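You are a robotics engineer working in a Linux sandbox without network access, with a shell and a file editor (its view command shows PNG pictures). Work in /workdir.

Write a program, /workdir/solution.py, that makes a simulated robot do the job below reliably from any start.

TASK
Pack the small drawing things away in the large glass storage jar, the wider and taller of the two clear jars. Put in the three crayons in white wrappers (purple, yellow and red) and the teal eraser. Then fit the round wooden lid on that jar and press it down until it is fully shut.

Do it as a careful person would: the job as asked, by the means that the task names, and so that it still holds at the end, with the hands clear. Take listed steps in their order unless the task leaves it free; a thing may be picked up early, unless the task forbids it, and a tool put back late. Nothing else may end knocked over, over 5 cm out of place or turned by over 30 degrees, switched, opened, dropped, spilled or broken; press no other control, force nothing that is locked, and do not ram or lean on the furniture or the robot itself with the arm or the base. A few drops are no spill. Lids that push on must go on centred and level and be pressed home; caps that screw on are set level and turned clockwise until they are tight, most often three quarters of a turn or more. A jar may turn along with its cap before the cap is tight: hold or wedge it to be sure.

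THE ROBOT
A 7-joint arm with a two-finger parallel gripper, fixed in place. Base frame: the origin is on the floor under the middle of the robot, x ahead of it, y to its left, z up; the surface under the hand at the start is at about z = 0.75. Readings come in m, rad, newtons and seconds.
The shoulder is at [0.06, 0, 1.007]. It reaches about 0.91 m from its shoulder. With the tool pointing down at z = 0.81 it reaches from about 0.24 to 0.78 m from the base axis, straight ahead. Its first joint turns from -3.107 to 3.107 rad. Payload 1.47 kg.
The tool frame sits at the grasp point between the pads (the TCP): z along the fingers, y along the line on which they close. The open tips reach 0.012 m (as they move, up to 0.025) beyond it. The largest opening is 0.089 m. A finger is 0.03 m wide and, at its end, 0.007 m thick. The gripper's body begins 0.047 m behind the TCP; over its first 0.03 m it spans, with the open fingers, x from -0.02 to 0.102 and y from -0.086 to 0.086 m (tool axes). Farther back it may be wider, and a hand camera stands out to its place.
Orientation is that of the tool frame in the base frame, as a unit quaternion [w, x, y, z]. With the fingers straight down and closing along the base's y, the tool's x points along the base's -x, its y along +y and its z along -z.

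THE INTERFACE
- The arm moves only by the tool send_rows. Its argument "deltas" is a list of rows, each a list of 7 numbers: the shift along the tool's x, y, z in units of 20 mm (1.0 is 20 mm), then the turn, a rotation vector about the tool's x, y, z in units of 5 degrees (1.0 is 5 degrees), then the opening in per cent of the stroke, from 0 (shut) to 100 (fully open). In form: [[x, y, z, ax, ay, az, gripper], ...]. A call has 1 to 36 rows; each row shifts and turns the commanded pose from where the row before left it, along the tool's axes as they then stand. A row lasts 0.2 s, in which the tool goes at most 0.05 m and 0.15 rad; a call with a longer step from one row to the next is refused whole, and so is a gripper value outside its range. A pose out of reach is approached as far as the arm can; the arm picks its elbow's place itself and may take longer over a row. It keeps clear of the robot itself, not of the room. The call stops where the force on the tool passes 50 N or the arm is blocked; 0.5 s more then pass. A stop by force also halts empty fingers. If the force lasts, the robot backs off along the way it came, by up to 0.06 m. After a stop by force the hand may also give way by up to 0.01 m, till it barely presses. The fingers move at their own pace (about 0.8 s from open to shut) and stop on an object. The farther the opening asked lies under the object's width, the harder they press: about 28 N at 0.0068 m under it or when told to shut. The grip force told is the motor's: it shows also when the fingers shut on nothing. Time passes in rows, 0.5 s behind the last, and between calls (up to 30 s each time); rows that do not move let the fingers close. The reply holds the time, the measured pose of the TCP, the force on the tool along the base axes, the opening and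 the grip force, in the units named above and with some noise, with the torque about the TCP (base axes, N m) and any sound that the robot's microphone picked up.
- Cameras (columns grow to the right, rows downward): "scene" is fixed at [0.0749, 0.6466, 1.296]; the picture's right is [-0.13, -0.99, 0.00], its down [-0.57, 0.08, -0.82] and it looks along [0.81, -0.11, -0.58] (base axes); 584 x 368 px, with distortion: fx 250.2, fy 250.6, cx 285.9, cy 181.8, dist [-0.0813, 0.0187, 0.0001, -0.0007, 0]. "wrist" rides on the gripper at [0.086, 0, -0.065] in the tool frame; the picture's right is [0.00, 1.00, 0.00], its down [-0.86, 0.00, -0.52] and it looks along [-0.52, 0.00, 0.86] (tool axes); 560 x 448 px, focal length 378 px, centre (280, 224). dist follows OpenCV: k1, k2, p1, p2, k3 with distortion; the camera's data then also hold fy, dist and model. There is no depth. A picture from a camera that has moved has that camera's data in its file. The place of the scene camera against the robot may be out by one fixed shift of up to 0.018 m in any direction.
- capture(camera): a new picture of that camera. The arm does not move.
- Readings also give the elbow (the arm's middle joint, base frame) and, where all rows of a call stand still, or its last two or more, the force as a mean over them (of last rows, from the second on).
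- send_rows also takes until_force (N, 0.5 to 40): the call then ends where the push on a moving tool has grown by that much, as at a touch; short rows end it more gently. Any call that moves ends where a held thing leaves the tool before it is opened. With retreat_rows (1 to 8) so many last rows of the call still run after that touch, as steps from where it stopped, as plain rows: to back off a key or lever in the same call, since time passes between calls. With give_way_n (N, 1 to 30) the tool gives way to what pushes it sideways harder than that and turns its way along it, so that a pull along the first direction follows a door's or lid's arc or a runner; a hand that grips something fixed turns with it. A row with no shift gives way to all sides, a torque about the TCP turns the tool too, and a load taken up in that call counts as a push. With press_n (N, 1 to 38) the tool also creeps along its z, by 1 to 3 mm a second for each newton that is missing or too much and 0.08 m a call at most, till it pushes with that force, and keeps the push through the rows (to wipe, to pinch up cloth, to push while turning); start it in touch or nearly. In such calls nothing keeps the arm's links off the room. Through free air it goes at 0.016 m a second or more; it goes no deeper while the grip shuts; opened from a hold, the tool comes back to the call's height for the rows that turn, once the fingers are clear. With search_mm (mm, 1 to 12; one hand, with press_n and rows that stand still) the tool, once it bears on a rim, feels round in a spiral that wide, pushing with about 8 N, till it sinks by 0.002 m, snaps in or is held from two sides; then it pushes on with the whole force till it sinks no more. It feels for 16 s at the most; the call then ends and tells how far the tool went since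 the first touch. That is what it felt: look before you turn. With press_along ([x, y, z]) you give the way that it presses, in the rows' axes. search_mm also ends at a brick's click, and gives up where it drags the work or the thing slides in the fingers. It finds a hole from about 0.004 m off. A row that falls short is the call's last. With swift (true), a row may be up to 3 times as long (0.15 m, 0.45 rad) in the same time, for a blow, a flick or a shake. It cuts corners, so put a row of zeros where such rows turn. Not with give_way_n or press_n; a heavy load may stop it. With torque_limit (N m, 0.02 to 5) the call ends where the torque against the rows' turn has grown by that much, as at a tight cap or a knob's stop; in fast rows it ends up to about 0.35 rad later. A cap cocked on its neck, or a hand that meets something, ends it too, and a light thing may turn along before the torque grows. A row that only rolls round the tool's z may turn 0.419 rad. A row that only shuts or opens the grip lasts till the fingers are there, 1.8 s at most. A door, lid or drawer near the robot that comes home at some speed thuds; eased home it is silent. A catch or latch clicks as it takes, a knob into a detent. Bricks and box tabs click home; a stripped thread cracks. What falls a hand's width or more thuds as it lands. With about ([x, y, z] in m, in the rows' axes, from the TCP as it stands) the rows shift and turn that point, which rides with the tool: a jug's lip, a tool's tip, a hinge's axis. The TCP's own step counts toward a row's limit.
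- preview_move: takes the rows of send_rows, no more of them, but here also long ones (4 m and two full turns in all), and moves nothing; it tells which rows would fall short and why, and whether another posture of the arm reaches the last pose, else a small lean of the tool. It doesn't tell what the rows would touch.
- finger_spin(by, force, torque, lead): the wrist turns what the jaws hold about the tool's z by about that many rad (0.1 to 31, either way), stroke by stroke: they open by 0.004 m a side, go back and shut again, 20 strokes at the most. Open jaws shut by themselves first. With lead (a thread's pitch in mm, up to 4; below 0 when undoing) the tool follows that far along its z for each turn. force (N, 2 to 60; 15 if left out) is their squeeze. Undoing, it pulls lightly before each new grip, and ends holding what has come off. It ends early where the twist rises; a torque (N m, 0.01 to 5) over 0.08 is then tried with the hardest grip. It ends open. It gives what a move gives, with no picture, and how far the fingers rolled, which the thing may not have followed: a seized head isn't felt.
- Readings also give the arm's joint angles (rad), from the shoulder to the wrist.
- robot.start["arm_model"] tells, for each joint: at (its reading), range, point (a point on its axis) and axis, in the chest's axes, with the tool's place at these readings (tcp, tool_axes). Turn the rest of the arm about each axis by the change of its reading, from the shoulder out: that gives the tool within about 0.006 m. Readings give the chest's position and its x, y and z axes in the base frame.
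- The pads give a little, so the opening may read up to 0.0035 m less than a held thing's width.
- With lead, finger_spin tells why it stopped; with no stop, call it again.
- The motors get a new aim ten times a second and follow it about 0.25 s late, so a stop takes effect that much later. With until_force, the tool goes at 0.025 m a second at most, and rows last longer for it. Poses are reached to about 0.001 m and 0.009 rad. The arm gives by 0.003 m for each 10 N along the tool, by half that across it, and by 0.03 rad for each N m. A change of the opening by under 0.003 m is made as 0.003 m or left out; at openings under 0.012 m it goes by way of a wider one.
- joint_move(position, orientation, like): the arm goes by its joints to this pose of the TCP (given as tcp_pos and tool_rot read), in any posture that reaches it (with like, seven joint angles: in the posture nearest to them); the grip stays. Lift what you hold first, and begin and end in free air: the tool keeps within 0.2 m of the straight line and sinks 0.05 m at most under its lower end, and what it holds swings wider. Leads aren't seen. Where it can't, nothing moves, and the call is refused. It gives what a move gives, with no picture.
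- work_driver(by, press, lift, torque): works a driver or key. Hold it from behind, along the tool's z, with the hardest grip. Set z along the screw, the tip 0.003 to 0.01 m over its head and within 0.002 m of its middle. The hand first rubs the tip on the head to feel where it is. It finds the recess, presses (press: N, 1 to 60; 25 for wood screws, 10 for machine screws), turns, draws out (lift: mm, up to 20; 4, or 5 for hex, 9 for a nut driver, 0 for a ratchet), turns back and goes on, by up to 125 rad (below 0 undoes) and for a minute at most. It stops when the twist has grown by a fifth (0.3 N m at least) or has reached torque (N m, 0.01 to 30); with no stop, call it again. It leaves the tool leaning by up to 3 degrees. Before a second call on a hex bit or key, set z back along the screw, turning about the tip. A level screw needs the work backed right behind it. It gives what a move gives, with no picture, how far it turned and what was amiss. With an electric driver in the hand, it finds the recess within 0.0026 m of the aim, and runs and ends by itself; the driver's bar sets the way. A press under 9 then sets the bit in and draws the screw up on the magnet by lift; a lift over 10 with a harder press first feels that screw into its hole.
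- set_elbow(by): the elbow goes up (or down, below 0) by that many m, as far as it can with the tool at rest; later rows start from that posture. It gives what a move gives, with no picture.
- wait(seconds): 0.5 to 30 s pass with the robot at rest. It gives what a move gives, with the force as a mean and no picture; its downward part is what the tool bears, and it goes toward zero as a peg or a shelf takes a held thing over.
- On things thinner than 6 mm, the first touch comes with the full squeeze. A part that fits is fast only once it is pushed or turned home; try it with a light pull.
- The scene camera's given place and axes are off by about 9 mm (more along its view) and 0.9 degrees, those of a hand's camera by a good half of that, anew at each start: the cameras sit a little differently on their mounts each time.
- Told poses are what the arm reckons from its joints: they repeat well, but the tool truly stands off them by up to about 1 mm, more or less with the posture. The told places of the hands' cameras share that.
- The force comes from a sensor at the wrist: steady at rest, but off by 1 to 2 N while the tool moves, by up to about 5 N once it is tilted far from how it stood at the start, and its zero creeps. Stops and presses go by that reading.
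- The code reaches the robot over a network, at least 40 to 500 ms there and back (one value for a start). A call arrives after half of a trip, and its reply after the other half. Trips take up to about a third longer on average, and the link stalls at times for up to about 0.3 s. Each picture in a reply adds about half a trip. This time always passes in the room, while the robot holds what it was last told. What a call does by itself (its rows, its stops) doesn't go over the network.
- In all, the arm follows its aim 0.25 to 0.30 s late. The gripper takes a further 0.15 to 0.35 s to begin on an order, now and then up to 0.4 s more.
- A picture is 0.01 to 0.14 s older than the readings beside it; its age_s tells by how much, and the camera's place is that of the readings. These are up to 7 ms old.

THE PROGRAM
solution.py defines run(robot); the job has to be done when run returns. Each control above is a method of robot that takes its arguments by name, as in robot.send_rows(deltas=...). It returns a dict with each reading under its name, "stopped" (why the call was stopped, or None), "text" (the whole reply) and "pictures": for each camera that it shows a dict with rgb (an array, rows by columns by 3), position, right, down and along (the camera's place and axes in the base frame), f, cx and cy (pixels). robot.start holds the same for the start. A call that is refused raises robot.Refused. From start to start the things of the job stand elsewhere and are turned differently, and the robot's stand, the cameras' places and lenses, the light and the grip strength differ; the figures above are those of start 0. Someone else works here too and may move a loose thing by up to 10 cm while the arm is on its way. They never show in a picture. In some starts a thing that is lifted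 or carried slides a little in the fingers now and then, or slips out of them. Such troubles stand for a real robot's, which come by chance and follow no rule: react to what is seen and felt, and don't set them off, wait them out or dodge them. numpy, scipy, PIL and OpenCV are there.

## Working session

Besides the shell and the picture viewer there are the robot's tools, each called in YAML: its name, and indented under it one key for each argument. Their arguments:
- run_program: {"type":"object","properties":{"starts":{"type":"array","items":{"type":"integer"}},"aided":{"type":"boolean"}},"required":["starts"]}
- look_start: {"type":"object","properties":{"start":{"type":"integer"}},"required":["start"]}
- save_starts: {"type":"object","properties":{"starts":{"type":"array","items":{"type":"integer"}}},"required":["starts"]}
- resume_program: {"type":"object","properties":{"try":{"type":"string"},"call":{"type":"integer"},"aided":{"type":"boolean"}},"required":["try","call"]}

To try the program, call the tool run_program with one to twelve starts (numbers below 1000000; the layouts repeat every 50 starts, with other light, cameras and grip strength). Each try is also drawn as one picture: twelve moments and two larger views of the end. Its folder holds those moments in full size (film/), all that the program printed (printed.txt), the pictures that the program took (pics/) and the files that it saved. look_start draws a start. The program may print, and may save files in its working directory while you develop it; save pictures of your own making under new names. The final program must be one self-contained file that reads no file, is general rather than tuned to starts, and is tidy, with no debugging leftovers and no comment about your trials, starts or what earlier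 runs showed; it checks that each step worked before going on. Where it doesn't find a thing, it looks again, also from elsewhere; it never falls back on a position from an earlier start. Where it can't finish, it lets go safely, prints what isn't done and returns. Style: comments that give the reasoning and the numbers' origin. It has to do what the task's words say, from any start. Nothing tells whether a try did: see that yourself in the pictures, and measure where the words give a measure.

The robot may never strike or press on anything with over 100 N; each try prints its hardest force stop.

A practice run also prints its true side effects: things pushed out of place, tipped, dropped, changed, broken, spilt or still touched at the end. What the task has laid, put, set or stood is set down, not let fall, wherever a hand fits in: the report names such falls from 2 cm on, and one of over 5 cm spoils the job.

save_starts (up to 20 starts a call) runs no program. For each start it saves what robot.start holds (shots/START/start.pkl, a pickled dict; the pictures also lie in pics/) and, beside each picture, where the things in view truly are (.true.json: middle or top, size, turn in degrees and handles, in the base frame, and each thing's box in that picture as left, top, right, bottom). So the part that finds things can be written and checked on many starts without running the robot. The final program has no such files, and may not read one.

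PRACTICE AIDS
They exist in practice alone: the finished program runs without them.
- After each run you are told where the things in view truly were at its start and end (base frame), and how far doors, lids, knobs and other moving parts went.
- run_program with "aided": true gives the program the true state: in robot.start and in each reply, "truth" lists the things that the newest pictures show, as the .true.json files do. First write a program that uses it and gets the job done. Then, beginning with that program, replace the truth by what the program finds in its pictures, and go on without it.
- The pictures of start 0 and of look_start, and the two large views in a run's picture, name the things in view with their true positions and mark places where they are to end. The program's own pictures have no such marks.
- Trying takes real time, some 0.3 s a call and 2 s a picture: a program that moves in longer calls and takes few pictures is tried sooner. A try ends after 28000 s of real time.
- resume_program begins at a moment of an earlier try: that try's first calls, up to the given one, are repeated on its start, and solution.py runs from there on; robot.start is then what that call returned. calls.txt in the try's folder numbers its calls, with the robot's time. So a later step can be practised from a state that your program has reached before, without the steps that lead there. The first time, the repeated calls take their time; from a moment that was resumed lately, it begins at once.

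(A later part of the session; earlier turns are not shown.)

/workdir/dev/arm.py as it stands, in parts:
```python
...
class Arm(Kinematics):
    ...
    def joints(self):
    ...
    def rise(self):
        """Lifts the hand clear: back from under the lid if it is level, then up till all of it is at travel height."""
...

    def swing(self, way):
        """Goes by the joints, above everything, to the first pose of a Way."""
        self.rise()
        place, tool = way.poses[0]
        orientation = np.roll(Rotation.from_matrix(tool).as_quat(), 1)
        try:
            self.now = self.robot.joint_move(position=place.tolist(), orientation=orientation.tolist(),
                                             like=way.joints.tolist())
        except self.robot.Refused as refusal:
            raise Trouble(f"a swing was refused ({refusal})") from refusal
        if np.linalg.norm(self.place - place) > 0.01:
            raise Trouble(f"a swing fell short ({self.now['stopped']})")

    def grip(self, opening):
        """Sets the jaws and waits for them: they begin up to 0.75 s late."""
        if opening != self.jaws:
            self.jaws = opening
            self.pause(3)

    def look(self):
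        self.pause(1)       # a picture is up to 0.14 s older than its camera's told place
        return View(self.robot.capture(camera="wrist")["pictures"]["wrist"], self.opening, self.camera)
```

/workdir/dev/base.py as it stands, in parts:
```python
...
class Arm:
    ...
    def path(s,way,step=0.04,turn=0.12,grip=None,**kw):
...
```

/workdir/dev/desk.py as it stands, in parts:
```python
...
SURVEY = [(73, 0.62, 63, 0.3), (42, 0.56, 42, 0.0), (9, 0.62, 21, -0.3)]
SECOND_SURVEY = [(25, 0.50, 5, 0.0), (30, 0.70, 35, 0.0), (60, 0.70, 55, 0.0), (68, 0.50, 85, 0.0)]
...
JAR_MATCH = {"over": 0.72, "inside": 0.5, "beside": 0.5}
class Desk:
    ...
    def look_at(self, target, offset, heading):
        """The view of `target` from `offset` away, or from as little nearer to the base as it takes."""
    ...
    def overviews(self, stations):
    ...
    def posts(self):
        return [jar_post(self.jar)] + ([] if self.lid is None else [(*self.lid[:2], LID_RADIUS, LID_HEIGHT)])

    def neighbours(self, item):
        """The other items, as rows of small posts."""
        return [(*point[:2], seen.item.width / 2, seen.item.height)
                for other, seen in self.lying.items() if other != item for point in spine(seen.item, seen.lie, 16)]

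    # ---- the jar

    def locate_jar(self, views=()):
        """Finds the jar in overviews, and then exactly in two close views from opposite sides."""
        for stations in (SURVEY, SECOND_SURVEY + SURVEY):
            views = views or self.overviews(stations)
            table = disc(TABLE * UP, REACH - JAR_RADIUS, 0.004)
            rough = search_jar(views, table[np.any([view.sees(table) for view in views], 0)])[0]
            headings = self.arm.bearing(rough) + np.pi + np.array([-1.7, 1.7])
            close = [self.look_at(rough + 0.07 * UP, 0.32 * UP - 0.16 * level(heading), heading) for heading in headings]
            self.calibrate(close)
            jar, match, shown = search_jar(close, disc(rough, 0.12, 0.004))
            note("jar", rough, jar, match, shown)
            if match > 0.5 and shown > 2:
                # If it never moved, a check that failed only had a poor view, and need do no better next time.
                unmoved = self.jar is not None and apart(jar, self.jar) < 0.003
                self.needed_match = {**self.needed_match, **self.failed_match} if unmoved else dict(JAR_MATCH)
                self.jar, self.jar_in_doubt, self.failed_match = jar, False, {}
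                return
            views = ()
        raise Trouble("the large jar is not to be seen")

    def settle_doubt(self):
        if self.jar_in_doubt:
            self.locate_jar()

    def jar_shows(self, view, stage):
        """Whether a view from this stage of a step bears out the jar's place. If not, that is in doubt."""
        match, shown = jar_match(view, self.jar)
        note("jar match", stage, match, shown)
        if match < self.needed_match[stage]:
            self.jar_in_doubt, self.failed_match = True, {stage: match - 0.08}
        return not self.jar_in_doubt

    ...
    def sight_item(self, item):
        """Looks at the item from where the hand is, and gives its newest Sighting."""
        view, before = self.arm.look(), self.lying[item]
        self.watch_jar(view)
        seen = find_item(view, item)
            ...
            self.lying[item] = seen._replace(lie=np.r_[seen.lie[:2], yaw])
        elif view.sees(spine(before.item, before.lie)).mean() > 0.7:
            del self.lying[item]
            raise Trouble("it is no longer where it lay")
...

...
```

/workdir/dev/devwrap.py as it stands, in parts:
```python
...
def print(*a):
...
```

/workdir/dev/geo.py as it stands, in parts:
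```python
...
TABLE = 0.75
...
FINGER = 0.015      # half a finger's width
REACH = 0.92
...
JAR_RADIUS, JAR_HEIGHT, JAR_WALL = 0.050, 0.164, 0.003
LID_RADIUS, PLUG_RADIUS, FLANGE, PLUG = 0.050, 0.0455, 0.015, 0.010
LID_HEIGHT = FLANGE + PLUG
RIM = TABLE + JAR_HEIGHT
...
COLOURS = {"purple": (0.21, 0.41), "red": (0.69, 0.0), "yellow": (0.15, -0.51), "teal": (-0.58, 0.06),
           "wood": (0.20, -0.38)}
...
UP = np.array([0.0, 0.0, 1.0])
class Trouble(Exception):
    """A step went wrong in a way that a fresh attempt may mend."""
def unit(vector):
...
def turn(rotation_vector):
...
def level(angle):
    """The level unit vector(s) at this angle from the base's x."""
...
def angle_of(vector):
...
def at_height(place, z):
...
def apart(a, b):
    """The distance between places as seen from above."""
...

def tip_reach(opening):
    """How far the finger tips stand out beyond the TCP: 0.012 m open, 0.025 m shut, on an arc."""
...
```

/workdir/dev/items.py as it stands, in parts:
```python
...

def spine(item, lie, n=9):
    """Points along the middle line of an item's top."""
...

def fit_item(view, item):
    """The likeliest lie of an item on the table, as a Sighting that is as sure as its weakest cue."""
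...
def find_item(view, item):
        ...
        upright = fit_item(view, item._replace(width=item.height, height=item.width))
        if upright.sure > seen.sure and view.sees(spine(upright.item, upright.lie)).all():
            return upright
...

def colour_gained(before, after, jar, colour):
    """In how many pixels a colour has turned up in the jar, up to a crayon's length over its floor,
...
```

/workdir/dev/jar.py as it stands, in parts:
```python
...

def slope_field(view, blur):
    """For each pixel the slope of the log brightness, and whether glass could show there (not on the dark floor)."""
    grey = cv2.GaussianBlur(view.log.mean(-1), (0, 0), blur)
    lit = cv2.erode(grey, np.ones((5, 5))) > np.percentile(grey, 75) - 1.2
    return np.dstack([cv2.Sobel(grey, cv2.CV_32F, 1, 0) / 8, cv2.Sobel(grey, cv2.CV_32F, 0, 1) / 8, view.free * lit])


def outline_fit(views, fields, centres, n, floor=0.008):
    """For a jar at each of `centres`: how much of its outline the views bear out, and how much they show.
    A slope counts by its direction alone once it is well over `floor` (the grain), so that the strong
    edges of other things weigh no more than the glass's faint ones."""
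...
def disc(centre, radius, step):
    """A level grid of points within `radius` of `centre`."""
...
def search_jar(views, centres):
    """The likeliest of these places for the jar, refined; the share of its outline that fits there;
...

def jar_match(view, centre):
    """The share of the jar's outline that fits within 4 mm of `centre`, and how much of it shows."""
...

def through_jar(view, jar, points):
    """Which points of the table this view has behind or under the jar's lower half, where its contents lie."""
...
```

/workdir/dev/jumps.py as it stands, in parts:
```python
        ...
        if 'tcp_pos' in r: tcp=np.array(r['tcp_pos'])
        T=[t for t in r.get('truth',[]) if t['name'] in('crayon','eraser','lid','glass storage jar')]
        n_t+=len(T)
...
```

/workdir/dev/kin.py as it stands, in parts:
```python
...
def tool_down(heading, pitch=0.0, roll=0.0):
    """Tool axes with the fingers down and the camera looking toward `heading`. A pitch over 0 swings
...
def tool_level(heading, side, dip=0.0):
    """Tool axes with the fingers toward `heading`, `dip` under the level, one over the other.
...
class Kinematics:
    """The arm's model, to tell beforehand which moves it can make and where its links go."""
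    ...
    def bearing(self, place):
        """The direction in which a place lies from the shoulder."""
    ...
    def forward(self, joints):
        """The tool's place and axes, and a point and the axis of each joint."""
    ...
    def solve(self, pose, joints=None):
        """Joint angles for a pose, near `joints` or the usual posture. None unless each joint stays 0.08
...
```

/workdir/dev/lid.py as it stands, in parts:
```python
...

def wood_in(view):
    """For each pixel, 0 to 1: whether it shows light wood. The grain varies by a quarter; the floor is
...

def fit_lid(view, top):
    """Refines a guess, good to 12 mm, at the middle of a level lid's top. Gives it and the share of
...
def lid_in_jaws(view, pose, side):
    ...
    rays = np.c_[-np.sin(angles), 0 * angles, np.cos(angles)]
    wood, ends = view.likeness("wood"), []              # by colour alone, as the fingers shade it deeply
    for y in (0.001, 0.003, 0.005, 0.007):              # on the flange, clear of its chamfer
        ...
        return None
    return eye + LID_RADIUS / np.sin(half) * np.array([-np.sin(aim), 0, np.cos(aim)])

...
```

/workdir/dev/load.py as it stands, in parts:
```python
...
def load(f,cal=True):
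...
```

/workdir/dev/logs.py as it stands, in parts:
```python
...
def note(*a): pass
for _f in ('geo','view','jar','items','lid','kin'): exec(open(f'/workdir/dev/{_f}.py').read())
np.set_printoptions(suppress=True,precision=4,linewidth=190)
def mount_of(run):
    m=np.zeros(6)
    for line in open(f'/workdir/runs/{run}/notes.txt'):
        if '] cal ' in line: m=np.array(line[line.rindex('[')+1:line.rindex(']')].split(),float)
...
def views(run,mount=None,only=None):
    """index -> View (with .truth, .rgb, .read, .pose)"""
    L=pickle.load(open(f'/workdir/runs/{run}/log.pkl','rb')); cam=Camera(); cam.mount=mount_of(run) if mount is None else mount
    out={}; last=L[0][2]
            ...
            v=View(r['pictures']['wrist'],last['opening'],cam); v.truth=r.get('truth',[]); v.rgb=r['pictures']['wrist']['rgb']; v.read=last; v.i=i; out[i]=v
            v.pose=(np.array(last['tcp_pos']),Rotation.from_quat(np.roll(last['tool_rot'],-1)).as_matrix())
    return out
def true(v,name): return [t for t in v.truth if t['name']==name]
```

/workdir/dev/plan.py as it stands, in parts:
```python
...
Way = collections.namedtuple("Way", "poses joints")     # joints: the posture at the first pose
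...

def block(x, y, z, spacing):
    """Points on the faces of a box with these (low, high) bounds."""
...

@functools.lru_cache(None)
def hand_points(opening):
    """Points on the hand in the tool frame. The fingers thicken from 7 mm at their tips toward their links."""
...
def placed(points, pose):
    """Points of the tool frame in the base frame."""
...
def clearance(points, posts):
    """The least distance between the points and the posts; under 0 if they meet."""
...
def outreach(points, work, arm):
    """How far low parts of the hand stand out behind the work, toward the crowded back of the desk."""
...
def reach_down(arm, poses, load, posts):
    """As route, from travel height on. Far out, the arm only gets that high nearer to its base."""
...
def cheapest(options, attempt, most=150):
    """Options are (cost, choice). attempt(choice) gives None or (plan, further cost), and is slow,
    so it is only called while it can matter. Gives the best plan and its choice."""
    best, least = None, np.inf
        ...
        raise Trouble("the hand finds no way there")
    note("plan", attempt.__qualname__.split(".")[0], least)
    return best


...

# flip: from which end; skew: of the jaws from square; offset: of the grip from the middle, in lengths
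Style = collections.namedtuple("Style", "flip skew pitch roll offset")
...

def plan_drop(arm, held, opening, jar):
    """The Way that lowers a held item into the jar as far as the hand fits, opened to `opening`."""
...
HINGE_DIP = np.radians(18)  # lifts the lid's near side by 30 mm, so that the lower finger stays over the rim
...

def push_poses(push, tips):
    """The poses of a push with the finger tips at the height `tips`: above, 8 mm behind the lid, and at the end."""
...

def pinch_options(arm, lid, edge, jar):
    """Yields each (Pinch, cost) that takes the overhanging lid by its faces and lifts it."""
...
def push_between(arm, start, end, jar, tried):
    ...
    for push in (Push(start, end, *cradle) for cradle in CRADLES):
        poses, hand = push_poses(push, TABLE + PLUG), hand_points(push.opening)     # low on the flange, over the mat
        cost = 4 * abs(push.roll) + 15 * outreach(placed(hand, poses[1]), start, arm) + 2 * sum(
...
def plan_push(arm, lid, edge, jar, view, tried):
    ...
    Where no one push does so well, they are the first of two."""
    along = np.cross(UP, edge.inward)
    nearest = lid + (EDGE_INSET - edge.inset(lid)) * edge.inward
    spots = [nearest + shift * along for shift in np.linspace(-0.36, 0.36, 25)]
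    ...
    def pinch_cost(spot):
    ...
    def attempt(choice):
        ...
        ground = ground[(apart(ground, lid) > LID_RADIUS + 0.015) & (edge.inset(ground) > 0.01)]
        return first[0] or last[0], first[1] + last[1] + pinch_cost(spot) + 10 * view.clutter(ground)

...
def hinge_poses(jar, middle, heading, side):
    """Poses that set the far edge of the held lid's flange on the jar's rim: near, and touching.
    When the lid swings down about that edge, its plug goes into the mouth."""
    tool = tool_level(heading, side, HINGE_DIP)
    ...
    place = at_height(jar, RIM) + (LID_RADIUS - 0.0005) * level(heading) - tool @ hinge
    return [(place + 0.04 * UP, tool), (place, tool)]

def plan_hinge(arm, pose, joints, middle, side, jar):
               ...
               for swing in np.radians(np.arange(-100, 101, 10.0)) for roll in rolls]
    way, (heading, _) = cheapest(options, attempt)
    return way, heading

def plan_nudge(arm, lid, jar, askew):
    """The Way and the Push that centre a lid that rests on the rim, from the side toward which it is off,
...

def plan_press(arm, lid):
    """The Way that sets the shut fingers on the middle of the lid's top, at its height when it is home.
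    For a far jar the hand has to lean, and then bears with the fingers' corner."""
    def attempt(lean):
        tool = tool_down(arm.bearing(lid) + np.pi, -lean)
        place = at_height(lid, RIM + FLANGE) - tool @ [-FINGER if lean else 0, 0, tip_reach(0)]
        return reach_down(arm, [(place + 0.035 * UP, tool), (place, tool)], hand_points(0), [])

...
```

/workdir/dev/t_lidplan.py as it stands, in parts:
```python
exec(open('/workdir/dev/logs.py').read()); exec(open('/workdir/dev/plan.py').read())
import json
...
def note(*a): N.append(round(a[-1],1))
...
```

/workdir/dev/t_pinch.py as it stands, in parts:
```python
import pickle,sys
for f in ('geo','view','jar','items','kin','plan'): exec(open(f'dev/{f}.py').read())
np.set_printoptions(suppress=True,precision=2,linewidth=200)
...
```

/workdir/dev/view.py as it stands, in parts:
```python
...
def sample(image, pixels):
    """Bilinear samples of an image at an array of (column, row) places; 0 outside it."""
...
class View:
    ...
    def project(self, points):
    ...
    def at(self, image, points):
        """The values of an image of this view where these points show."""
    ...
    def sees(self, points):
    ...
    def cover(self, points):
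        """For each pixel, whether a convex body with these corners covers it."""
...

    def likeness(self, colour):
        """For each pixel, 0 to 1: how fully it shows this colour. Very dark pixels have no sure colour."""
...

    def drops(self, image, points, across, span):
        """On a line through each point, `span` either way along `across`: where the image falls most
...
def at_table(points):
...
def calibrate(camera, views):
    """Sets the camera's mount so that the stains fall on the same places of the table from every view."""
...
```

```bash
cd /workdir; cat > dev/t_hinge.py <<'E'
import sys; sys.path.insert(0,'/workdir/dev')
from logs import *
for run in sys.argv[1:]:
    L=pickle.load(open(f'runs/{run}/log.pkl','rb'))
    for line in open(f'runs/{run}/notes.txt'):
        if '] hinge' in line:
            k=int(line[1:line.index(']')]); print(run)
            tool=Rotation.from_quat(np.roll(L[k-1][2]['tool_rot'],-1)).as_matrix(); h=unit(at_height(tool[:,2],0)); s=np.cross(UP,h)
            for i in range(k-2,k+4):
                r=L[i][2]; T={t['name']:t for t in r['truth']}
                if 'lid' not in T or 'glass storage jar' not in T: continue
                j=np.array(T['glass storage jar']['centre']); l=np.array(T['lid']['centre']); p=np.array(r['tcp_pos'])
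                print('  ',i,'tcp %.1f %.1f z %.1f'%(1000*(p-j)@h,1000*(p-j)@s,1000*(p[2]-RIM)),'lid %.1f %.1f z %.0f tilt %d'%(1000*(l-j)@h,1000*(l-j)@s,1000*(l[2]-RIM),T['lid']['tilt']),'op',r['opening'],'injaw',((l-p)@tool*1000).round(1))
E
python3 dev/t_hinge.py 023_start2 023_start20 023_start1 023_start5 023_start19 021_start0
python3 - <<'E'
import sys; sys.path.insert(0,'/workdir/dev')
from logs import *
V=views("023_start2",only=(133,136))
for i in (133,136):
        v=V[i]; place,tool=v.pose
        eye = (v.place - place) @ tool * [1, 0, 1]
        angles = np.radians(np.linspace(0, 62, 621)); rays = np.c_[-np.sin(angles), 0 * angles, np.cos(angles)]
        wood=v.likeness('wood')
        for y in (0.001, 0.003, 0.005, 0.007):
            points = place + (eye + 0.14 * rays + [0, y, 0]) @ tool.T
            bare = np.flatnonzero(v.at(wood, points) < 0.45); split = np.searchsorted(bare, len(angles) // 2)
            print('  ',y,np.degrees(angles[bare[split - 1:split + 1]]),v.sees(points[bare[split - 1:split + 1]]), v.project(points[bare[split - 1:split + 1]]).ravel())
        print(v.at(v.tone,points)[100:620:25].round(2).T)
E
```

```text
023_start2
   137 tcp -47.0 -0.3 z 49.1 lid 1.3 1.8 z 33 tilt 18 op 0.0252 injaw [ 2.1 -0.6 50.9]
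   138 tcp -46.8 -0.5 z 33.2 lid 2.3 1.6 z 18 tilt 18 op 0.0252 injaw [ 2.1  0.5 51.4]
   139 tcp -46.8 -0.5 z 35.1 lid 1.3 1.8 z 17 tilt 17 op 0.0304 injaw [ 2.3 -2.5 51.4]
   140 tcp -46.8 -0.5 z 35.2 lid 1.3 1.8 z 17 tilt 17 op 0.0304 injaw [ 2.3 -2.6 51.4]
   141 tcp -82.4 -0.7 z 35.3 lid -9.0 0.6 z 10 tilt 22 op 0.0304 injaw [ 1.3 -1.7 77.6]
   142 tcp -122.7 -0.1 z 35.4 lid -9.0 0.6 z 10 tilt 22 op 0.0304 injaw [  0.7  10.5 115.9]
023_start20
   145 tcp -48.5 -1.4 z 48.8 lid 4.1 0.1 z 32 tilt 18 op 0.0252 injaw [ 1.6 -0.1 55.2]
   146 tcp -47.7 -1.4 z 33.1 lid 5.1 -0.1 z 17 tilt 17 op 0.0252 injaw [ 1.3  0.7 55.2]
   147 tcp -47.6 -1.6 z 35.1 lid 4.9 -1.0 z 17 tilt 17 op 0.0296 injaw [ 0.6 -1.4 55.5]
   148 tcp -47.6 -1.6 z 35.0 lid 5.1 -0.1 z 17 tilt 17 op 0.0296 injaw [ 1.6 -1.2 55.7]
   149 tcp -83.3 -1.3 z 35.3 lid 3.1 0.4 z 4 tilt 0 op 0.0296 injaw [ 1.6 -3.6 91.9]
   150 tcp -124.0 -1.2 z 35.2 lid 3.1 0.4 z 4 tilt 0 op 0.0296 injaw [  1.5   8.8 130.6]
023_start1
   335 tcp -49.9 -1.7 z 50.4 lid 3.1 0.4 z 34 tilt 16 op 0.0256 injaw [ 2.1  0.7 55.5]
   336 tcp -49.5 -2.1 z 31.7 lid 3.1 0.4 z 16 tilt 16 op 0.0256 injaw [ 2.5  1.2 54.9]
   337 tcp -49.2 -1.8 z 33.6 lid 3.1 0.4 z 15 tilt 16 op 0.0296 injaw [ 2.2 -1.6 55.5]
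   338 tcp -49.2 -1.9 z 33.6 lid 3.1 0.4 z 15 tilt 16 op 0.0296 injaw [ 2.3 -1.6 55.5]
   339 tcp -85.3 -2.2 z 33.6 lid 2.2 0.6 z 4 tilt 0 op 0.0296 injaw [ 2.8 -1.3 92.4]
   340 tcp -125.9 -1.6 z 33.7 lid 2.2 0.6 z 4 tilt 0 op 0.0296 injaw [  2.2  11.1 131. ]
023_start5
   138 tcp -48.2 -0.6 z 50.6 lid 4.0 0.2 z 34 tilt 19 op 0.0252 injaw [ 0.9  0.  54.8]
   139 tcp -48.2 -0.4 z 34.1 lid 4.0 0.2 z 17 tilt 18 op 0.0252 injaw [ 0.7 -0.5 54.9]
   140 tcp -48.1 -0.2 z 36.4 lid 4.0 0.2 z 17 tilt 18 op 0.0303 injaw [ 0.5 -2.7 55.5]
   141 tcp -48.1 -0.2 z 36.4 lid 4.0 0.2 z 17 tilt 18 op 0.0303 injaw [ 0.5 -2.7 55.5]
   142 tcp -84.5 -0.8 z 35.9 lid 2.0 0.1 z 4 tilt 0 op 0.0303 injaw [ 0.9 -4.2 92.1]
   143 tcp -124.0 -0.4 z 35.8 lid 2.0 0.1 z 4 tilt 0 op 0.0303 injaw [  0.5   7.9 129.7]
023_start19
   203 tcp -50.2 -0.1 z 50.7 lid 3.0 -0.5 z 34 tilt 18 op 0.0252 injaw [-0.4  0.4 55.7]
   204 tcp -49.8 0.2 z 34.4 lid 3.0 -0.5 z 18 tilt 18 op 0.0252 injaw [-0.7  0.6 55.3]
   205 tcp -50.0 -0.0 z 36.7 lid 3.0 -0.5 z 17 tilt 17 op 0.0304 injaw [-0.5 -2.5 56.4]
   206 tcp -50.0 -0.0 z 36.7 lid 3.0 -0.5 z 17 tilt 17 op 0.0304 injaw [-0.5 -2.5 56.4]
   207 tcp -85.7 -0.3 z 37.2 lid 0.8 -1.1 z 4 tilt 0 op 0.0304 injaw [-0.8 -5.  92.5]
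   208 tcp -125.6 0.5 z 37.1 lid 0.8 -1.1 z 4 tilt 0 op 0.0304 injaw [ -1.6   7.3 130.5]
021_start0
   141 tcp -48.1 -0.2 z 49.3 lid 1.9 0.6 z 33 tilt 18 op 0.0253 injaw [ 0.9 -0.2 52.6]
   142 tcp -48.3 -0.7 z 33.5 lid 2.2 -0.3 z 17 tilt 18 op 0.0253 injaw [ 0.4 -0.2 53.1]
   143 tcp -47.4 -0.5 z 35.4 lid 2.2 -0.3 z 17 tilt 17 op 0.0304 injaw [ 0.2 -2.3 52.8]
   144 tcp -47.5 -0.6 z 35.3 lid 2.2 -0.3 z 17 tilt 17 op 0.0304 injaw [ 0.2 -2.2 52.9]
   145 tcp -84.0 -0.3 z 35.1 lid 3.2 -0.0 z 3 tilt 0 op 0.0304 injaw [ 0.2 -3.8 92.8]
   146 tcp -123.3 -0.5 z 35.7 lid 3.2 -0.0 z 3 tilt 0 op 0.0304 injaw [  0.5   7.6 130.4]
   0.001 [14.2 53.4] [ True  True] [281.2838 110.6196 282.8045 381.0076]
   0.003 [14.2 53.4] [ True  True] [286.9266 110.5824 288.6617 380.9846]
   0.005 [14.3 47.9] [ True  True] [292.5676 111.2642 293.8599 339.8484]
   0.007 [14.3 48. ] [ True  True] [298.2088 111.227  299.5324 340.5474]
[[ 0.11  0.09 -0.   -0.08 -0.13 -0.18 -0.2  -0.22 -0.28 -0.29 -0.32 -0.39 -0.48 -0.63 -1.12 -1.34 -1.39 -0.93 -0.21 -0.18 -0.17]
 [ 0.05  0.05  0.18  0.22  0.22  0.22  0.22  0.24  0.25  0.25  0.23  0.25  0.23  0.25  0.28  0.22  0.18  0.21  0.07  0.08  0.07]
 [-0.04 -0.04 -0.36 -0.44 -0.46 -0.48 -0.48 -0.45 -0.47 -0.46 -0.47 -0.45 -0.49 -0.48 -0.49 -0.44 -0.41 -0.29 -0.06 -0.04 -0.06]]
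   0.001 [14.3 53.5] [ True  True] [280.2286 111.6989 282.0297 382.1679]
   0.003 [14.2 53.5] [ True  True] [285.8651 110.9373 287.8932 382.1374]
   0.005 [14.3 47.9] [ True  True] [291.5057 111.6129 293.0633 340.1932]
   0.007 [14.2 47.7] [ True  True] [297.1492 110.8511 298.6954 338.7161]
[[-0.4  -0.59 -0.17 -0.27 -0.3  -0.3  -0.3  -0.34 -0.37 -0.39 -0.38 -0.39 -0.47 -0.61 -1.33 -1.47 -1.41 -0.74 -0.17 -0.18 -0.2 ]
 [ 0.26  0.07  0.18  0.22  0.22  0.23  0.22  0.23  0.24  0.25  0.23  0.25  0.23  0.25  0.23  0.23  0.17  0.23  0.06  0.07  0.07]
 [ 0.08 -0.03 -0.34 -0.44 -0.47 -0.44 -0.48 -0.46 -0.47 -0.45 -0.44 -0.44 -0.47 -0.46 -0.58 -0.53 -0.49 -0.38 -0.04 -0.05 -0.03]]
```

```bash
cd /workdir; python3 - <<'E'
import sys; sys.path.insert(0,'/workdir/dev')
from logs import *
for run in ("023_start20","023_start2","023_start1","023_start5","023_start19","021_start0","021_start15"):
    L=pickle.load(open(f'runs/{run}/log.pkl','rb')); K=Kinematics(L[0][2]); last=L[0][2]; worst=[]
    for i,(n,kw,r) in enumerate(L):
        if n=='joint_move':
            a,b=np.array(last['joint angles']),np.array(r['joint angles'])
            P=np.array([K.forward(a+t*(b-a))[0] for t in np.linspace(0,1,21)])
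            d=unit(P[-1]-P[0]+1e-9); t=np.clip((P-P[0])@d,0,np.linalg.norm(P[-1]-P[0])); dev=np.linalg.norm(P-P[0]-t[:,None]*d,axis=1).max()
            worst.append((round(dev,3),round(min(P[0,2],P[-1,2])-P[:,2].min(),3),i,round(r['clock']-last['clock'],1),round(np.abs(b-a).max(),1)))
        if 'joint angles' in r: last=r
    print(run,'dev',[tuple(map(float,w)) for w in sorted(worst)[-2:]],'sink',[tuple(map(float,w)) for w in sorted(worst,key=lambda w:w[1])[-2:]])
E
cat > dev/t_jl.py <<'E'
import sys; sys.path.insert(0,'/workdir/dev')
from logs import *
rng=np.random.default_rng(0)
for run,idx in [(r,(12,15)) for r in ("023_start20","023_start2","023_start1","023_start5","023_start19","023_start3","021_start0","021_start15")]+[("023_start1",(109,112)),("023_start2",(159,162))]:
    V=views(run,only=idx+(3,6,9)); C=[V[i] for i in idx]; O=[V[i] for i in (3,6,9)]
    jar=at_table(np.array(true(C[0],'glass storage jar')[0]['centre']))
    j,m,s=search_jar(C,disc(jar,0.012,0.002)); j2,m2,s2=search_jar(C+O,disc(jar,0.012,0.002))
    F=[slope_field(v,1.8) for v in C]; cs=disc(jar,0.11,0.003); cs=cs[apart(cs,jar)>0.035]
    vo,sh=outline_fit(C,F,cs,12); ok=sh>2.5
    print(run,idx,'err',(1000*(j-jar)[:2]).round(1),'m %.2f s %.1f'%(m,s),'| pooled',(1000*(j2-jar)[:2]).round(1),'m %.2f s %.1f'%(m2,s2),'| false max %.2f 99%% %.2f'%((vo/sh)[ok].max(),np.percentile((vo/sh)[ok],99)))
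E
python3 dev/t_jl.py
```

```text
023_start20 dev [(0.063, 0.049, 153.0, 3.9, 2.8), (0.074, 0.05, 131.0, 3.9, 2.5)] sink [(0.063, 0.049, 153.0, 3.9, 2.8), (0.074, 0.05, 131.0, 3.9, 2.5)]
023_start2 dev [(0.075, 0.056, 145.0, 3.8, 2.7), (0.076, 0.049, 125.0, 3.9, 2.5)] sink [(0.076, 0.049, 125.0, 3.9, 2.5), (0.075, 0.056, 145.0, 3.8, 2.7)]
023_start1 dev [(0.072, 0.011, 268.0, 2.2, 1.2), (0.077, 0.058, 343.0, 3.7, 2.6)] sink [(0.071, 0.045, 320.0, 3.8, 2.5), (0.077, 0.058, 343.0, 3.7, 2.6)]
023_start5 dev [(0.079, 0.055, 125.0, 4.5, 2.5), (0.09, 0.0, 1.0, 3.9, 2.7)] sink [(0.079, 0.055, 125.0, 4.5, 2.5), (0.076, 0.057, 146.0, 3.9, 2.6)]
023_start19 dev [(0.077, 0.053, 189.0, 4.3, 2.5), (0.078, 0.058, 211.0, 3.9, 2.6)] sink [(0.077, 0.053, 189.0, 4.3, 2.5), (0.078, 0.058, 211.0, 3.9, 2.6)]
021_start0 dev [(0.07, 0.049, 129.0, 4.0, 2.6), (0.074, 0.0, 63.0, 4.3, 3.1)] sink [(0.056, 0.039, 149.0, 3.9, 2.8), (0.07, 0.049, 129.0, 4.0, 2.6)]
021_start15 dev [(0.073, 0.056, 169.0, 3.8, 2.7), (0.082, 0.051, 147.0, 4.0, 2.6)] sink [(0.082, 0.051, 147.0, 4.0, 2.6), (0.073, 0.056, 169.0, 3.8, 2.7)]
023_start20 (12, 15) err [ 0.2 -0.5] m 0.70 s 6.4 | pooled [ 0.3 -0.5] m 0.74 s 13.8 | false max 0.24 99% 0.13
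023_start2 (12, 15) err [0.5 1.4] m 0.53 s 6.4 | pooled [0.5 1.6] m 0.64 s 12.9 | false max 0.22 99% 0.16
023_start1 (12, 15) err [0.2 0.5] m 0.64 s 4.3 | pooled [0.5 0.1] m 0.71 s 10.1 | false max 0.65 99% 0.45
023_start5 (12, 15) err [0.6 0.6] m 0.74 s 5.9 | pooled [0.7 0.3] m 0.65 s 10.7 | false max 0.40 99% 0.30
023_start19 (12, 15) err [1.3 1.5] m 0.64 s 4.7 | pooled [1.1 1.3] m 0.76 s 10.7 | false max 0.56 99% 0.42
023_start3 (12, 15) err [0.3 0.5] m 0.74 s 5.7 | pooled [0.4 0.5] m 0.80 s 12.8 | false max 0.50 99% 0.30
021_start0 (12, 15) err [0.6 0.2] m 0.69 s 6.4 | pooled [ 0.9 -0.1] m 0.76 s 12.3 | false max 0.26 99% 0.15
021_start15 (12, 15) err [0.9 0.7] m 0.75 s 6.4 | pooled [1.1 0.6] m 0.77 s 13.1 | false max 0.25 99% 0.18
023_start1 (109, 112) err [0.1 0.9] m 0.58 s 4.4 | pooled [0.4 0. ] m 0.68 s 10.1 | false max 0.42 99% 0.25
023_start2 (159, 162) err [-7.1  7.1] m 0.31 s 6.4 | pooled [-0.   2.3] m 0.50 s 12.9 | false max 0.29 99% 0.17/workdir/dev/t_jl.py:10: RuntimeWarning: invalid value encountered in divide
  print(run,idx,'err',(1000*(j-jar)[:2]).round(1),'m %.2f s %.1f'%(m,s),'| pooled',(1000*(j2-jar)[:2]).round(1),'m %.2f s %.1f'%(m2,s2),'| false max %.2f 99%% %.2f'%((vo/sh)[ok].max(),np.percentile((vo/sh)[ok],99)))
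```

```bash
cd /workdir; python3 - <<'E'
def sub(f,a,b,n=1):
    s=open(f'dev/{f}.py').read(); assert s.count(a)>=1,(f,a); open(f'dev/{f}.py','w').write(s.replace(a,b) if n==0 else s.replace(a,b,n))
def between(f,a,b,new):
    s=open(f'dev/{f}.py').read(); i=s.index(a); j=s.index(b,i) if b else len(s); open(f'dev/{f}.py','w').write(s[:i]+new+s[j:])

# ---- view
between('view','    def likeness','    def drops','''    def likeness(self, colour, darkest=-1.7):
        """For each pixel, 0 to 1: how fully it shows this colour. Very dark pixels have no sure colour."""
        wanted = np.array(COLOURS[colour], np.float32)
        share = self.tone[..., 1:] @ wanted / (wanted @ wanted)
        stray = np.abs(self.tone[..., 1:] @ (wanted[::-1] * np.float32([1, -1]))) / (wanted @ wanted)
        lit = np.clip((self.tone[..., 0] - darkest) / 0.4, 0, 1)
        return np.clip(share, 0, 1) * np.exp(-(stray / 0.35) ** 2) * lit * self.free

    def wood(self):
        """For each pixel, 0 to 1: whether it shows light wood, as of the lid or the bamboo mat. The grain
        varies by a quarter. The floor is brown too, but darker than the lid's most shaded side (tone -0.9)."""
        return np.clip(self.likeness("wood") / 0.75, 0, 1) * np.clip((self.tone[..., 0] + 1.2) / 0.2, 0, 1)

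    def clutter(self):
        """For each pixel, 0 to 1: whether it shows something else than bare table. Pale stains and
        shadows count little; the mat, tools and strong stains count fully."""
        odd = np.maximum(np.linalg.norm(self.tone[..., 1:], axis=-1) / 0.15, -self.tone[..., 0] / 0.5)
        return np.clip(odd - 1, 0, 1) * self.free

''')
between('lid','def wood_in','def fit_lid','')
for f in ('lid','desk'): sub(f,'wood_in(view)','view.wood()',0)
between('lid','    wood, ends = view.likeness','    return eye +','''    wood, ends = view.likeness("wood", darkest=-2.5), []    # the fingers shade it deeply
    for y in (0.001, 0.003, 0.005, 0.007):              # on the flange, clear of its chamfer
        points = place + (eye + 0.14 * rays + [0, side * y, 0]) @ tool.T    # 0.14 m: about as far as the ends
        bare = np.flatnonzero(view.at(wood, points) < 0.45)
        split = np.searchsorted(bare, len(angles) // 2)
        if 0 < split < len(bare) and view.sees(points[bare[split - 1:split + 1]]).all():
            ends.append(angles[bare[split - 1:split + 1]])
    agreed = [pair for pair in ends if np.abs(pair - np.median(ends, 0)).max() < np.radians(0.3)]
    if len(agreed) < 3:
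        return None
    aim, half = np.mean(agreed), np.ptp(np.mean(agreed, 0)) / 2
    if not 0.28 < half < 0.42:      # 0.18 to 0.12 m away
        return None
''')
between('jar','def slope_field','def outline_fit','''def slope_field(view, blur):
    """For each pixel the slope of the log brightness, and whether glass could show there:
    not against the dark floor, and not where the lid or the mat's fine stripes are."""
    grey = cv2.GaussianBlur(view.log.mean(-1), (0, 0), blur)
    lit = cv2.erode(grey, np.ones((5, 5))) > np.percentile(grey, 75) - 1.2
    usable = view.free * lit * (cv2.blur(view.wood(), (11, 11)) < 0.4)
    return np.dstack([cv2.Sobel(grey, cv2.CV_32F, 1, 0) / 8, cv2.Sobel(grey, cv2.CV_32F, 0, 1) / 8, usable])


''')

# ---- items
between('items','def spine','def fit_item','''def body(item, lie, margin=0.0):
    """Points on an item that lies so, or on a box that is larger by `margin` all round."""
    x, y = (np.array([-1, 1]) * (size / 2 + margin) for size in (item.length, item.width))
    return at_height(lie, TABLE) + block(x, y, (0, item.height + margin), 0.012) @ turn(lie[2] * UP).T


''')
sub('items','spine(upright.item, upright.lie)','body(upright.item, upright.lie)')
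sub('items','def colour_gained','''class Surroundings:
    """The table within 0.1 m of an item, in cells of 1 mm: how far each is from the mat or another item,
    and how far from anything else that does not look bare, which may be only a stain."""

    def __init__(self, seen, others):
        view, self.corner = seen.view, at_height(seen.lie - 0.1, TABLE)
        cells = self.corner + np.dstack([*np.meshgrid(*[np.arange(200) / 1000] * 2), np.zeros((200, 200))])
        foreign = ~view.cover(body(seen.item, seen.lie, 0.002))
        solid, doubtful = (np.uint8(cv2.GaussianBlur(view.at(image * foreign, cells), (0, 0), 2) > 0.55)
                           for image in (view.wood(), view.clutter()))
        for other in others:
            cv2.fillConvexPoly(solid, cv2.convexHull(np.int32(self.cell_of(body(other.item, other.lie)))), 1)
        self.room = np.dstack([cv2.distanceTransform(1 - mask, cv2.DIST_L2, 3)
                               - cv2.distanceTransform(mask, cv2.DIST_L2, 3) for mask in (solid, doubtful)])

    def cell_of(self, points):
        return 1000 * (points - self.corner)[:, :2]

    def cost(self, points):
        """The drawback of sweeping these places: 4 where they touch something solid, none from 5 mm off."""
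        solid, doubtful = sample(self.room, np.clip(self.cell_of(points), 0, 199)).min(0)
        return 0.8 * np.clip(5 - solid, 0, 12) + 0.15 * np.clip(4 - doubtful, 0, 8)


def colour_gained''')
s=open('dev/plan.py').read(); i=s.index('def block'); j=s.index('@functools.lru_cache(None)\ndef hand_points'); blk=s[i:j]
open('dev/plan.py','w').write(s[:i]+s[j:])
sub('geo','def tip_reach',blk+'def tip_reach')

# ---- plan
sub('plan','''Gives the best plan and its choice."""''','''Gives the best plan, its choice and its cost."""''')
sub('plan','''    note("plan", attempt.__qualname__.split(".")[0], least)
    return best
''','''    note("plan", attempt.__qualname__.split(".")[0], least)
    return *best, least
''')
between('plan','# flip: from which end','def plan_drop','''# flip: from which end; skew: of the jaws from square; offset: of the grip from the middle, in lengths;
# gap: between the item and each open finger
Style = collections.namedtuple("Style", "flip skew pitch roll offset gap")
Grasp = collections.namedtuple("Grasp", "poses opening held")   # poses: near and down; held: points of the item


def grasp_at(seen, style):
    """The grasp in which the fingers' lowest corners close on the item 1 mm over the table."""
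    item, lie = seen.item, seen.lie
    tool = tool_down(lie[2] + style.flip + style.skew, style.pitch, style.roll)
    opening = item.width / np.cos(style.skew) + 2 * FINGER * abs(np.tan(style.skew)) + 2 * style.gap
    grip = at_height(lie, TABLE) - style.offset * item.length * level(lie[2] + style.flip)
    corner = tool @ [-FINGER, 0, tip_reach(item.width)]
    place = at_height(grip - corner, TABLE + 0.001 - (hand_points(item.width) @ tool[2]).min())
    squared = grip + (body(item, lie) - grip) @ turn(style.skew * UP).T     # the jaws turn it so as they close
    return Grasp([(place + 0.07 * UP, tool), (place, tool)], round(opening, 3), (squared - place) @ tool)


def plan_grasp(arm, seen, posts, others, tried):
    """The Way to an item, the Style and the cost. A grip near one end, with the hand leaning some 0.7 rad
    away from the other, makes the item hang steeply once the hand leans the other way over the jar."""
    options, around = [], Surroundings(seen, others)
    for style in itertools.starmap(Style, itertools.product(
            (0, np.pi), (0, -0.3, 0.3, -0.6, 0.6), (-0.72, -0.6, -0.45, -0.3), (0, -0.15, 0.15), (0.25, 0.1),
            (0.008, 0.004))):
        grasp = grasp_at(seen, style)
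        hand, shut, held = (placed(points, grasp.poses[-1])
                            for points in (hand_points(grasp.opening), hand_points(seen.item.width), grasp.held))
        room = clearance(hand, posts)
        if room < 0.004:
            continue
        swept = [points[points[:, 2] < TABLE + 0.018] for points in (hand, shut)]       # the mat's humps are that high
        if style.skew:
            swept += list(np.linspace(body(seen.item, seen.lie), held, 4)[1:])
        options.append((2.5 * abs(style.skew) + 8 * abs(style.roll) + 5 * abs(style.pitch + 0.68)
                        + 4 * (0.25 - style.offset) + 150 * (0.008 - style.gap)
                        + 120 * max(0, 0.025 - room) + 400 * max(0, 0.003 - clearance(held, posts))
                        + around.cost(np.concatenate(swept)) + 15 * outreach(hand, grasp.poses[-1][0], arm)
                        + sum(1 + (old == style) for old in tried if old.flip == style.flip), style))

    def attempt(style):
        grasp = grasp_at(seen, style)
        return reach_down(arm, grasp.poses, hand_points(grasp.opening), posts)

    return cheapest(options, attempt, 300)


''')
sub('plan','10 * view.clutter(ground)','10 * view.at(clutter, at_table(ground)).sum() / max(len(ground), 1)')
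sub('plan','''        return first[0] or last[0], first[1] + last[1] + pinch_cost(spot) + 10 * view.at(clutter, at_table(ground)).sum() / max(len(ground), 1)''',
'''        rough = view.at(clutter, at_table(ground)).mean() if len(ground) else 0
        return first[0] or last[0], first[1] + last[1] + pinch_cost(spot) + 10 * rough''')
sub('plan','''    along = np.cross(UP, edge.inward)
    nearest =''','''    along, clutter = np.cross(UP, edge.inward), view.clutter()
    nearest =''')
sub('plan','way, (heading, _) = cheapest(options, attempt)','way, (heading, _), _ = cheapest(options, attempt)')
between('plan','''    When the lid swings down about that edge''','''    return [(place + 0.04''','''    When the lid swings down about that edge, its plug goes into the mouth. Set short, the edge would slip in;
    set long by up to 6 mm, the plug still enters and draws it back. So the aim is 2 mm long."""
    tool = tool_level(heading, side, HINGE_DIP)
    hinge = middle + [0, side * (PLUG - LID_HEIGHT / 2), LID_RADIUS]
    place = at_height(jar, RIM) + (LID_RADIUS + 0.002) * level(heading) - tool @ hinge
''')
between('plan','def plan_nudge','def plan_press','')
sub('plan','''def plan_press(arm, lid):
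    """The Way that sets the shut fingers on the middle of the lid's top, at its height when it is home.''','''def plan_press(arm, spot):
    """The Way that sets the shut fingers on this spot of the lid's top, at its height when it is home.''')
sub('plan','''tool_down(arm.bearing(lid) + np.pi, -lean)
        place = at_height(lid, RIM + FLANGE)''','''tool_down(arm.bearing(spot) + np.pi, -lean)
        place = at_height(spot, RIM + FLANGE)''')
sub('plan','(place + 0.035 * UP, tool), (place, tool)], hand_points(0)','(place + 0.045 * UP, tool), (place, tool)], hand_points(0)')
between('plan','def push_poses','def pinch_options','''def push_poses(push):
    """The poses of a push: above, 8 mm behind the lid, and at the end. The tips are low on the flange."""
    ahead = unit(at_height(push.end - push.start, 0))
    tool = tool_down(angle_of(ahead) + push.flip, roll=push.roll)
    behind = FINGER + np.sqrt(LID_RADIUS ** 2 - (push.opening / 2) ** 2)
    first, last = (at_height(lid, TABLE + PLUG) - (behind + gap) * ahead - tip_reach(push.opening) * tool[:, 2]
                   for lid, gap in ((push.start, 0.008), (push.end, 0)))
    return [(first + 0.05 * UP, tool), (first, tool), (last, tool)]


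''')
sub('plan','push_poses(push, TABLE + PLUG), hand_points(push.opening)     # low on the flange, over the mat','push_poses(push), hand_points(push.opening)')

# ---- arm
between('arm','    def swing','    def grip','''    def swing(self, way):
        """Goes by the joints, above everything, to the first pose of a Way. A swing that would sag by
        nearly the 0.05 m at which it is refused goes by a raised middle."""
        self.rise()
        middle, low = (self.joints + way.joints) / 2, min(self.place[2], way.poses[0][0][2])
        place, tool = self.forward(middle)[:2]
        raised = self.solve((at_height(place, low), tool), middle) if place[2] < low - 0.035 else None
        if raised is not None:
            self.joint_move(at_height(place, low), tool, raised)
        self.joint_move(*way.poses[0], way.joints)

    def joint_move(self, place, tool, joints):
        orientation = np.roll(Rotation.from_matrix(tool).as_quat(), 1)
        try:
            self.now = self.robot.joint_move(position=place.tolist(), orientation=orientation.tolist(),
                                             like=joints.tolist())
        except self.robot.Refused as refusal:
            raise Trouble(f"a swing was refused ({refusal})") from refusal
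        if np.linalg.norm(self.place - place) > 0.01:
            raise Trouble(f"a swing fell short ({self.now['stopped']})")

''')

# ---- desk
between('desk','    def neighbours','    # ---- the jar','''    def others(self, item):
        return [seen for other, seen in self.lying.items() if other != item]

''')
between('desk','    def locate_jar','    def settle_doubt','''    def locate_jar(self, views=()):
        """Finds the jar where it stood or else in overviews, and measures it with three close views round it."""
        rough = self.jar
        for stations in ([], SURVEY, SECOND_SURVEY + SURVEY)[rough is None:]:
            if stations:
                views = views or self.overviews(stations)
                table = disc(TABLE * UP, REACH - JAR_RADIUS, 0.004)
                rough = search_jar(views, table[np.any([view.sees(table) for view in views], 0)])[0]
            close = [self.look_at(rough + 0.07 * UP, 0.32 * UP - 0.16 * level(heading), heading)
                     for heading in self.arm.bearing(rough) + np.pi + np.array([-2.1, 0, 2.1])]
            self.calibrate(close)
            jar = search_jar([*close, *views], disc(rough, 0.008, 0.002))[0]
            match, shown = jar_match(close, jar)
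            note("jar", rough, jar, match, shown)
            if match > 0.4 and shown > 4:       # the jar scores 0.5 or more here, other places up to 0.3
                # If it never moved, a check that failed only had a poor view, and need do no better next time.
                unmoved = self.jar is not None and apart(jar, self.jar) < 0.003
                self.needed_match = {**self.needed_match, **self.failed_match} if unmoved else dict(JAR_MATCH)
                self.jar, self.jar_in_doubt, self.failed_match = jar, False, {}
                return
            views = ()
        raise Trouble("the large jar is not to be seen")

''')
sub('desk','jar_match(view, self.jar)','jar_match([view], self.jar)')
sub('desk','spine(before.item, before.lie)','body(before.item, before.lie)')
between('jar','def jar_match','def through_jar','''def jar_match(views, centre):
    """The share of the jar's outline that fits within 4 mm of `centre`, and how much of it shows."""
    votes, shown = outline_fit(views, [slope_field(view, 1.8) for view in views], disc(centre, 0.004, 0.001), 24)
    return np.max(votes / np.maximum(shown, 0.3)), shown.mean()


''')
E
git -C /workdir status 2>/dev/null | head -1; grep -n "grip = at_height" -B3 -A8 dev_old_020/plan.py | head -30
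```

```text
(no output)
```

```bash
cd /workdir; ls; ls dev; wc -l dev/*.py; cat dev/build.sh
```

```text
dev
dev_old_016
dev_old_020
pics
runs
shots
solution.py
start0
v
arm.py
base.py
brief.sh
build.sh
desk.py
devwrap.py
e1.py
e2.py
e3.py
e4.py
e5.py
e6.py
geo.py
grips.py
gv.py
items.py
jar.py
job.py
jumps.py
kin.py
lay.py
lid.py
lidlog.py
load.py
logs.py
mkres.py
mont.py
plan.py
res.py
show.py
slides.py
t_cal.py
t_col.py
t_cr.py
t_edge.py
t_er.py
t_er2.py
t_hinge.py
t_inj.py
t_it.py
t_items.py
t_jar.py
t_jl.py
t_jv.py
t_lid.py
t_lidplan.py
t_pinch.py
t_plan.py
t_plan2.py
t_prof.py
t_prof2.py
t_scores.py
t_v.py
view.py
x1.py
x2.py
x3.py
x4.py
x5.py
   135 dev/arm.py
    81 dev/base.py
   195 dev/desk.py
    46 dev/devwrap.py
    20 dev/e1.py
    27 dev/e2.py
    64 dev/e3.py
    11 dev/e4.py
    34 dev/e5.py
    46 dev/e6.py
    92 dev/geo.py
    15 dev/grips.py
    19 dev/gv.py
   128 dev/items.py
    87 dev/jar.py
   317 dev/job.py
    21 dev/jumps.py
   108 dev/kin.py
    31 dev/lay.py
    97 dev/lid.py
    20 dev/lidlog.py
    18 dev/load.py
    20 dev/logs.py
    23 dev/mkres.py
    12 dev/mont.py
   338 dev/plan.py
    13 dev/res.py
    10 dev/show.py
    16 dev/slides.py
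    10 dev/t_cal.py
    22 dev/t_col.py
    25 dev/t_cr.py
    16 dev/t_edge.py
    20 dev/t_er.py
    21 dev/t_er2.py
    13 dev/t_hinge.py
    17 dev/t_inj.py
    16 dev/t_it.py
    26 dev/t_items.py
    17 dev/t_jar.py
    10 dev/t_jl.py
    16 dev/t_jv.py
    12 dev/t_lid.py
    40 dev/t_lidplan.py
    24 dev/t_pinch.py
    25 dev/t_plan.py
    16 dev/t_plan2.py
    15 dev/t_prof.py
    15 dev/t_prof2.py
    23 dev/t_scores.py
     7 dev/t_v.py
   177 dev/view.py
    27 dev/x1.py
    40 dev/x2.py
    79 dev/x3.py
    11 dev/x4.py
    13 dev/x5.py
  2797 total
#!/bin/sh
cd /workdir/dev
python3 - "$@" <<'PY'
import sys
parts=[open(f+'.py').read().strip('\n') for f in ('geo','view','jar','items','lid','kin','plan','arm','desk','job')]
s='\n\n\n'.join(parts)+'\n'
for f in sys.argv[1:]: s+='\n\n'+open(f+'.py').read()
s+=open('devwrap.py').read()
open('../solution.py','w').write(s); compile(s,'s','exec')
PY
```

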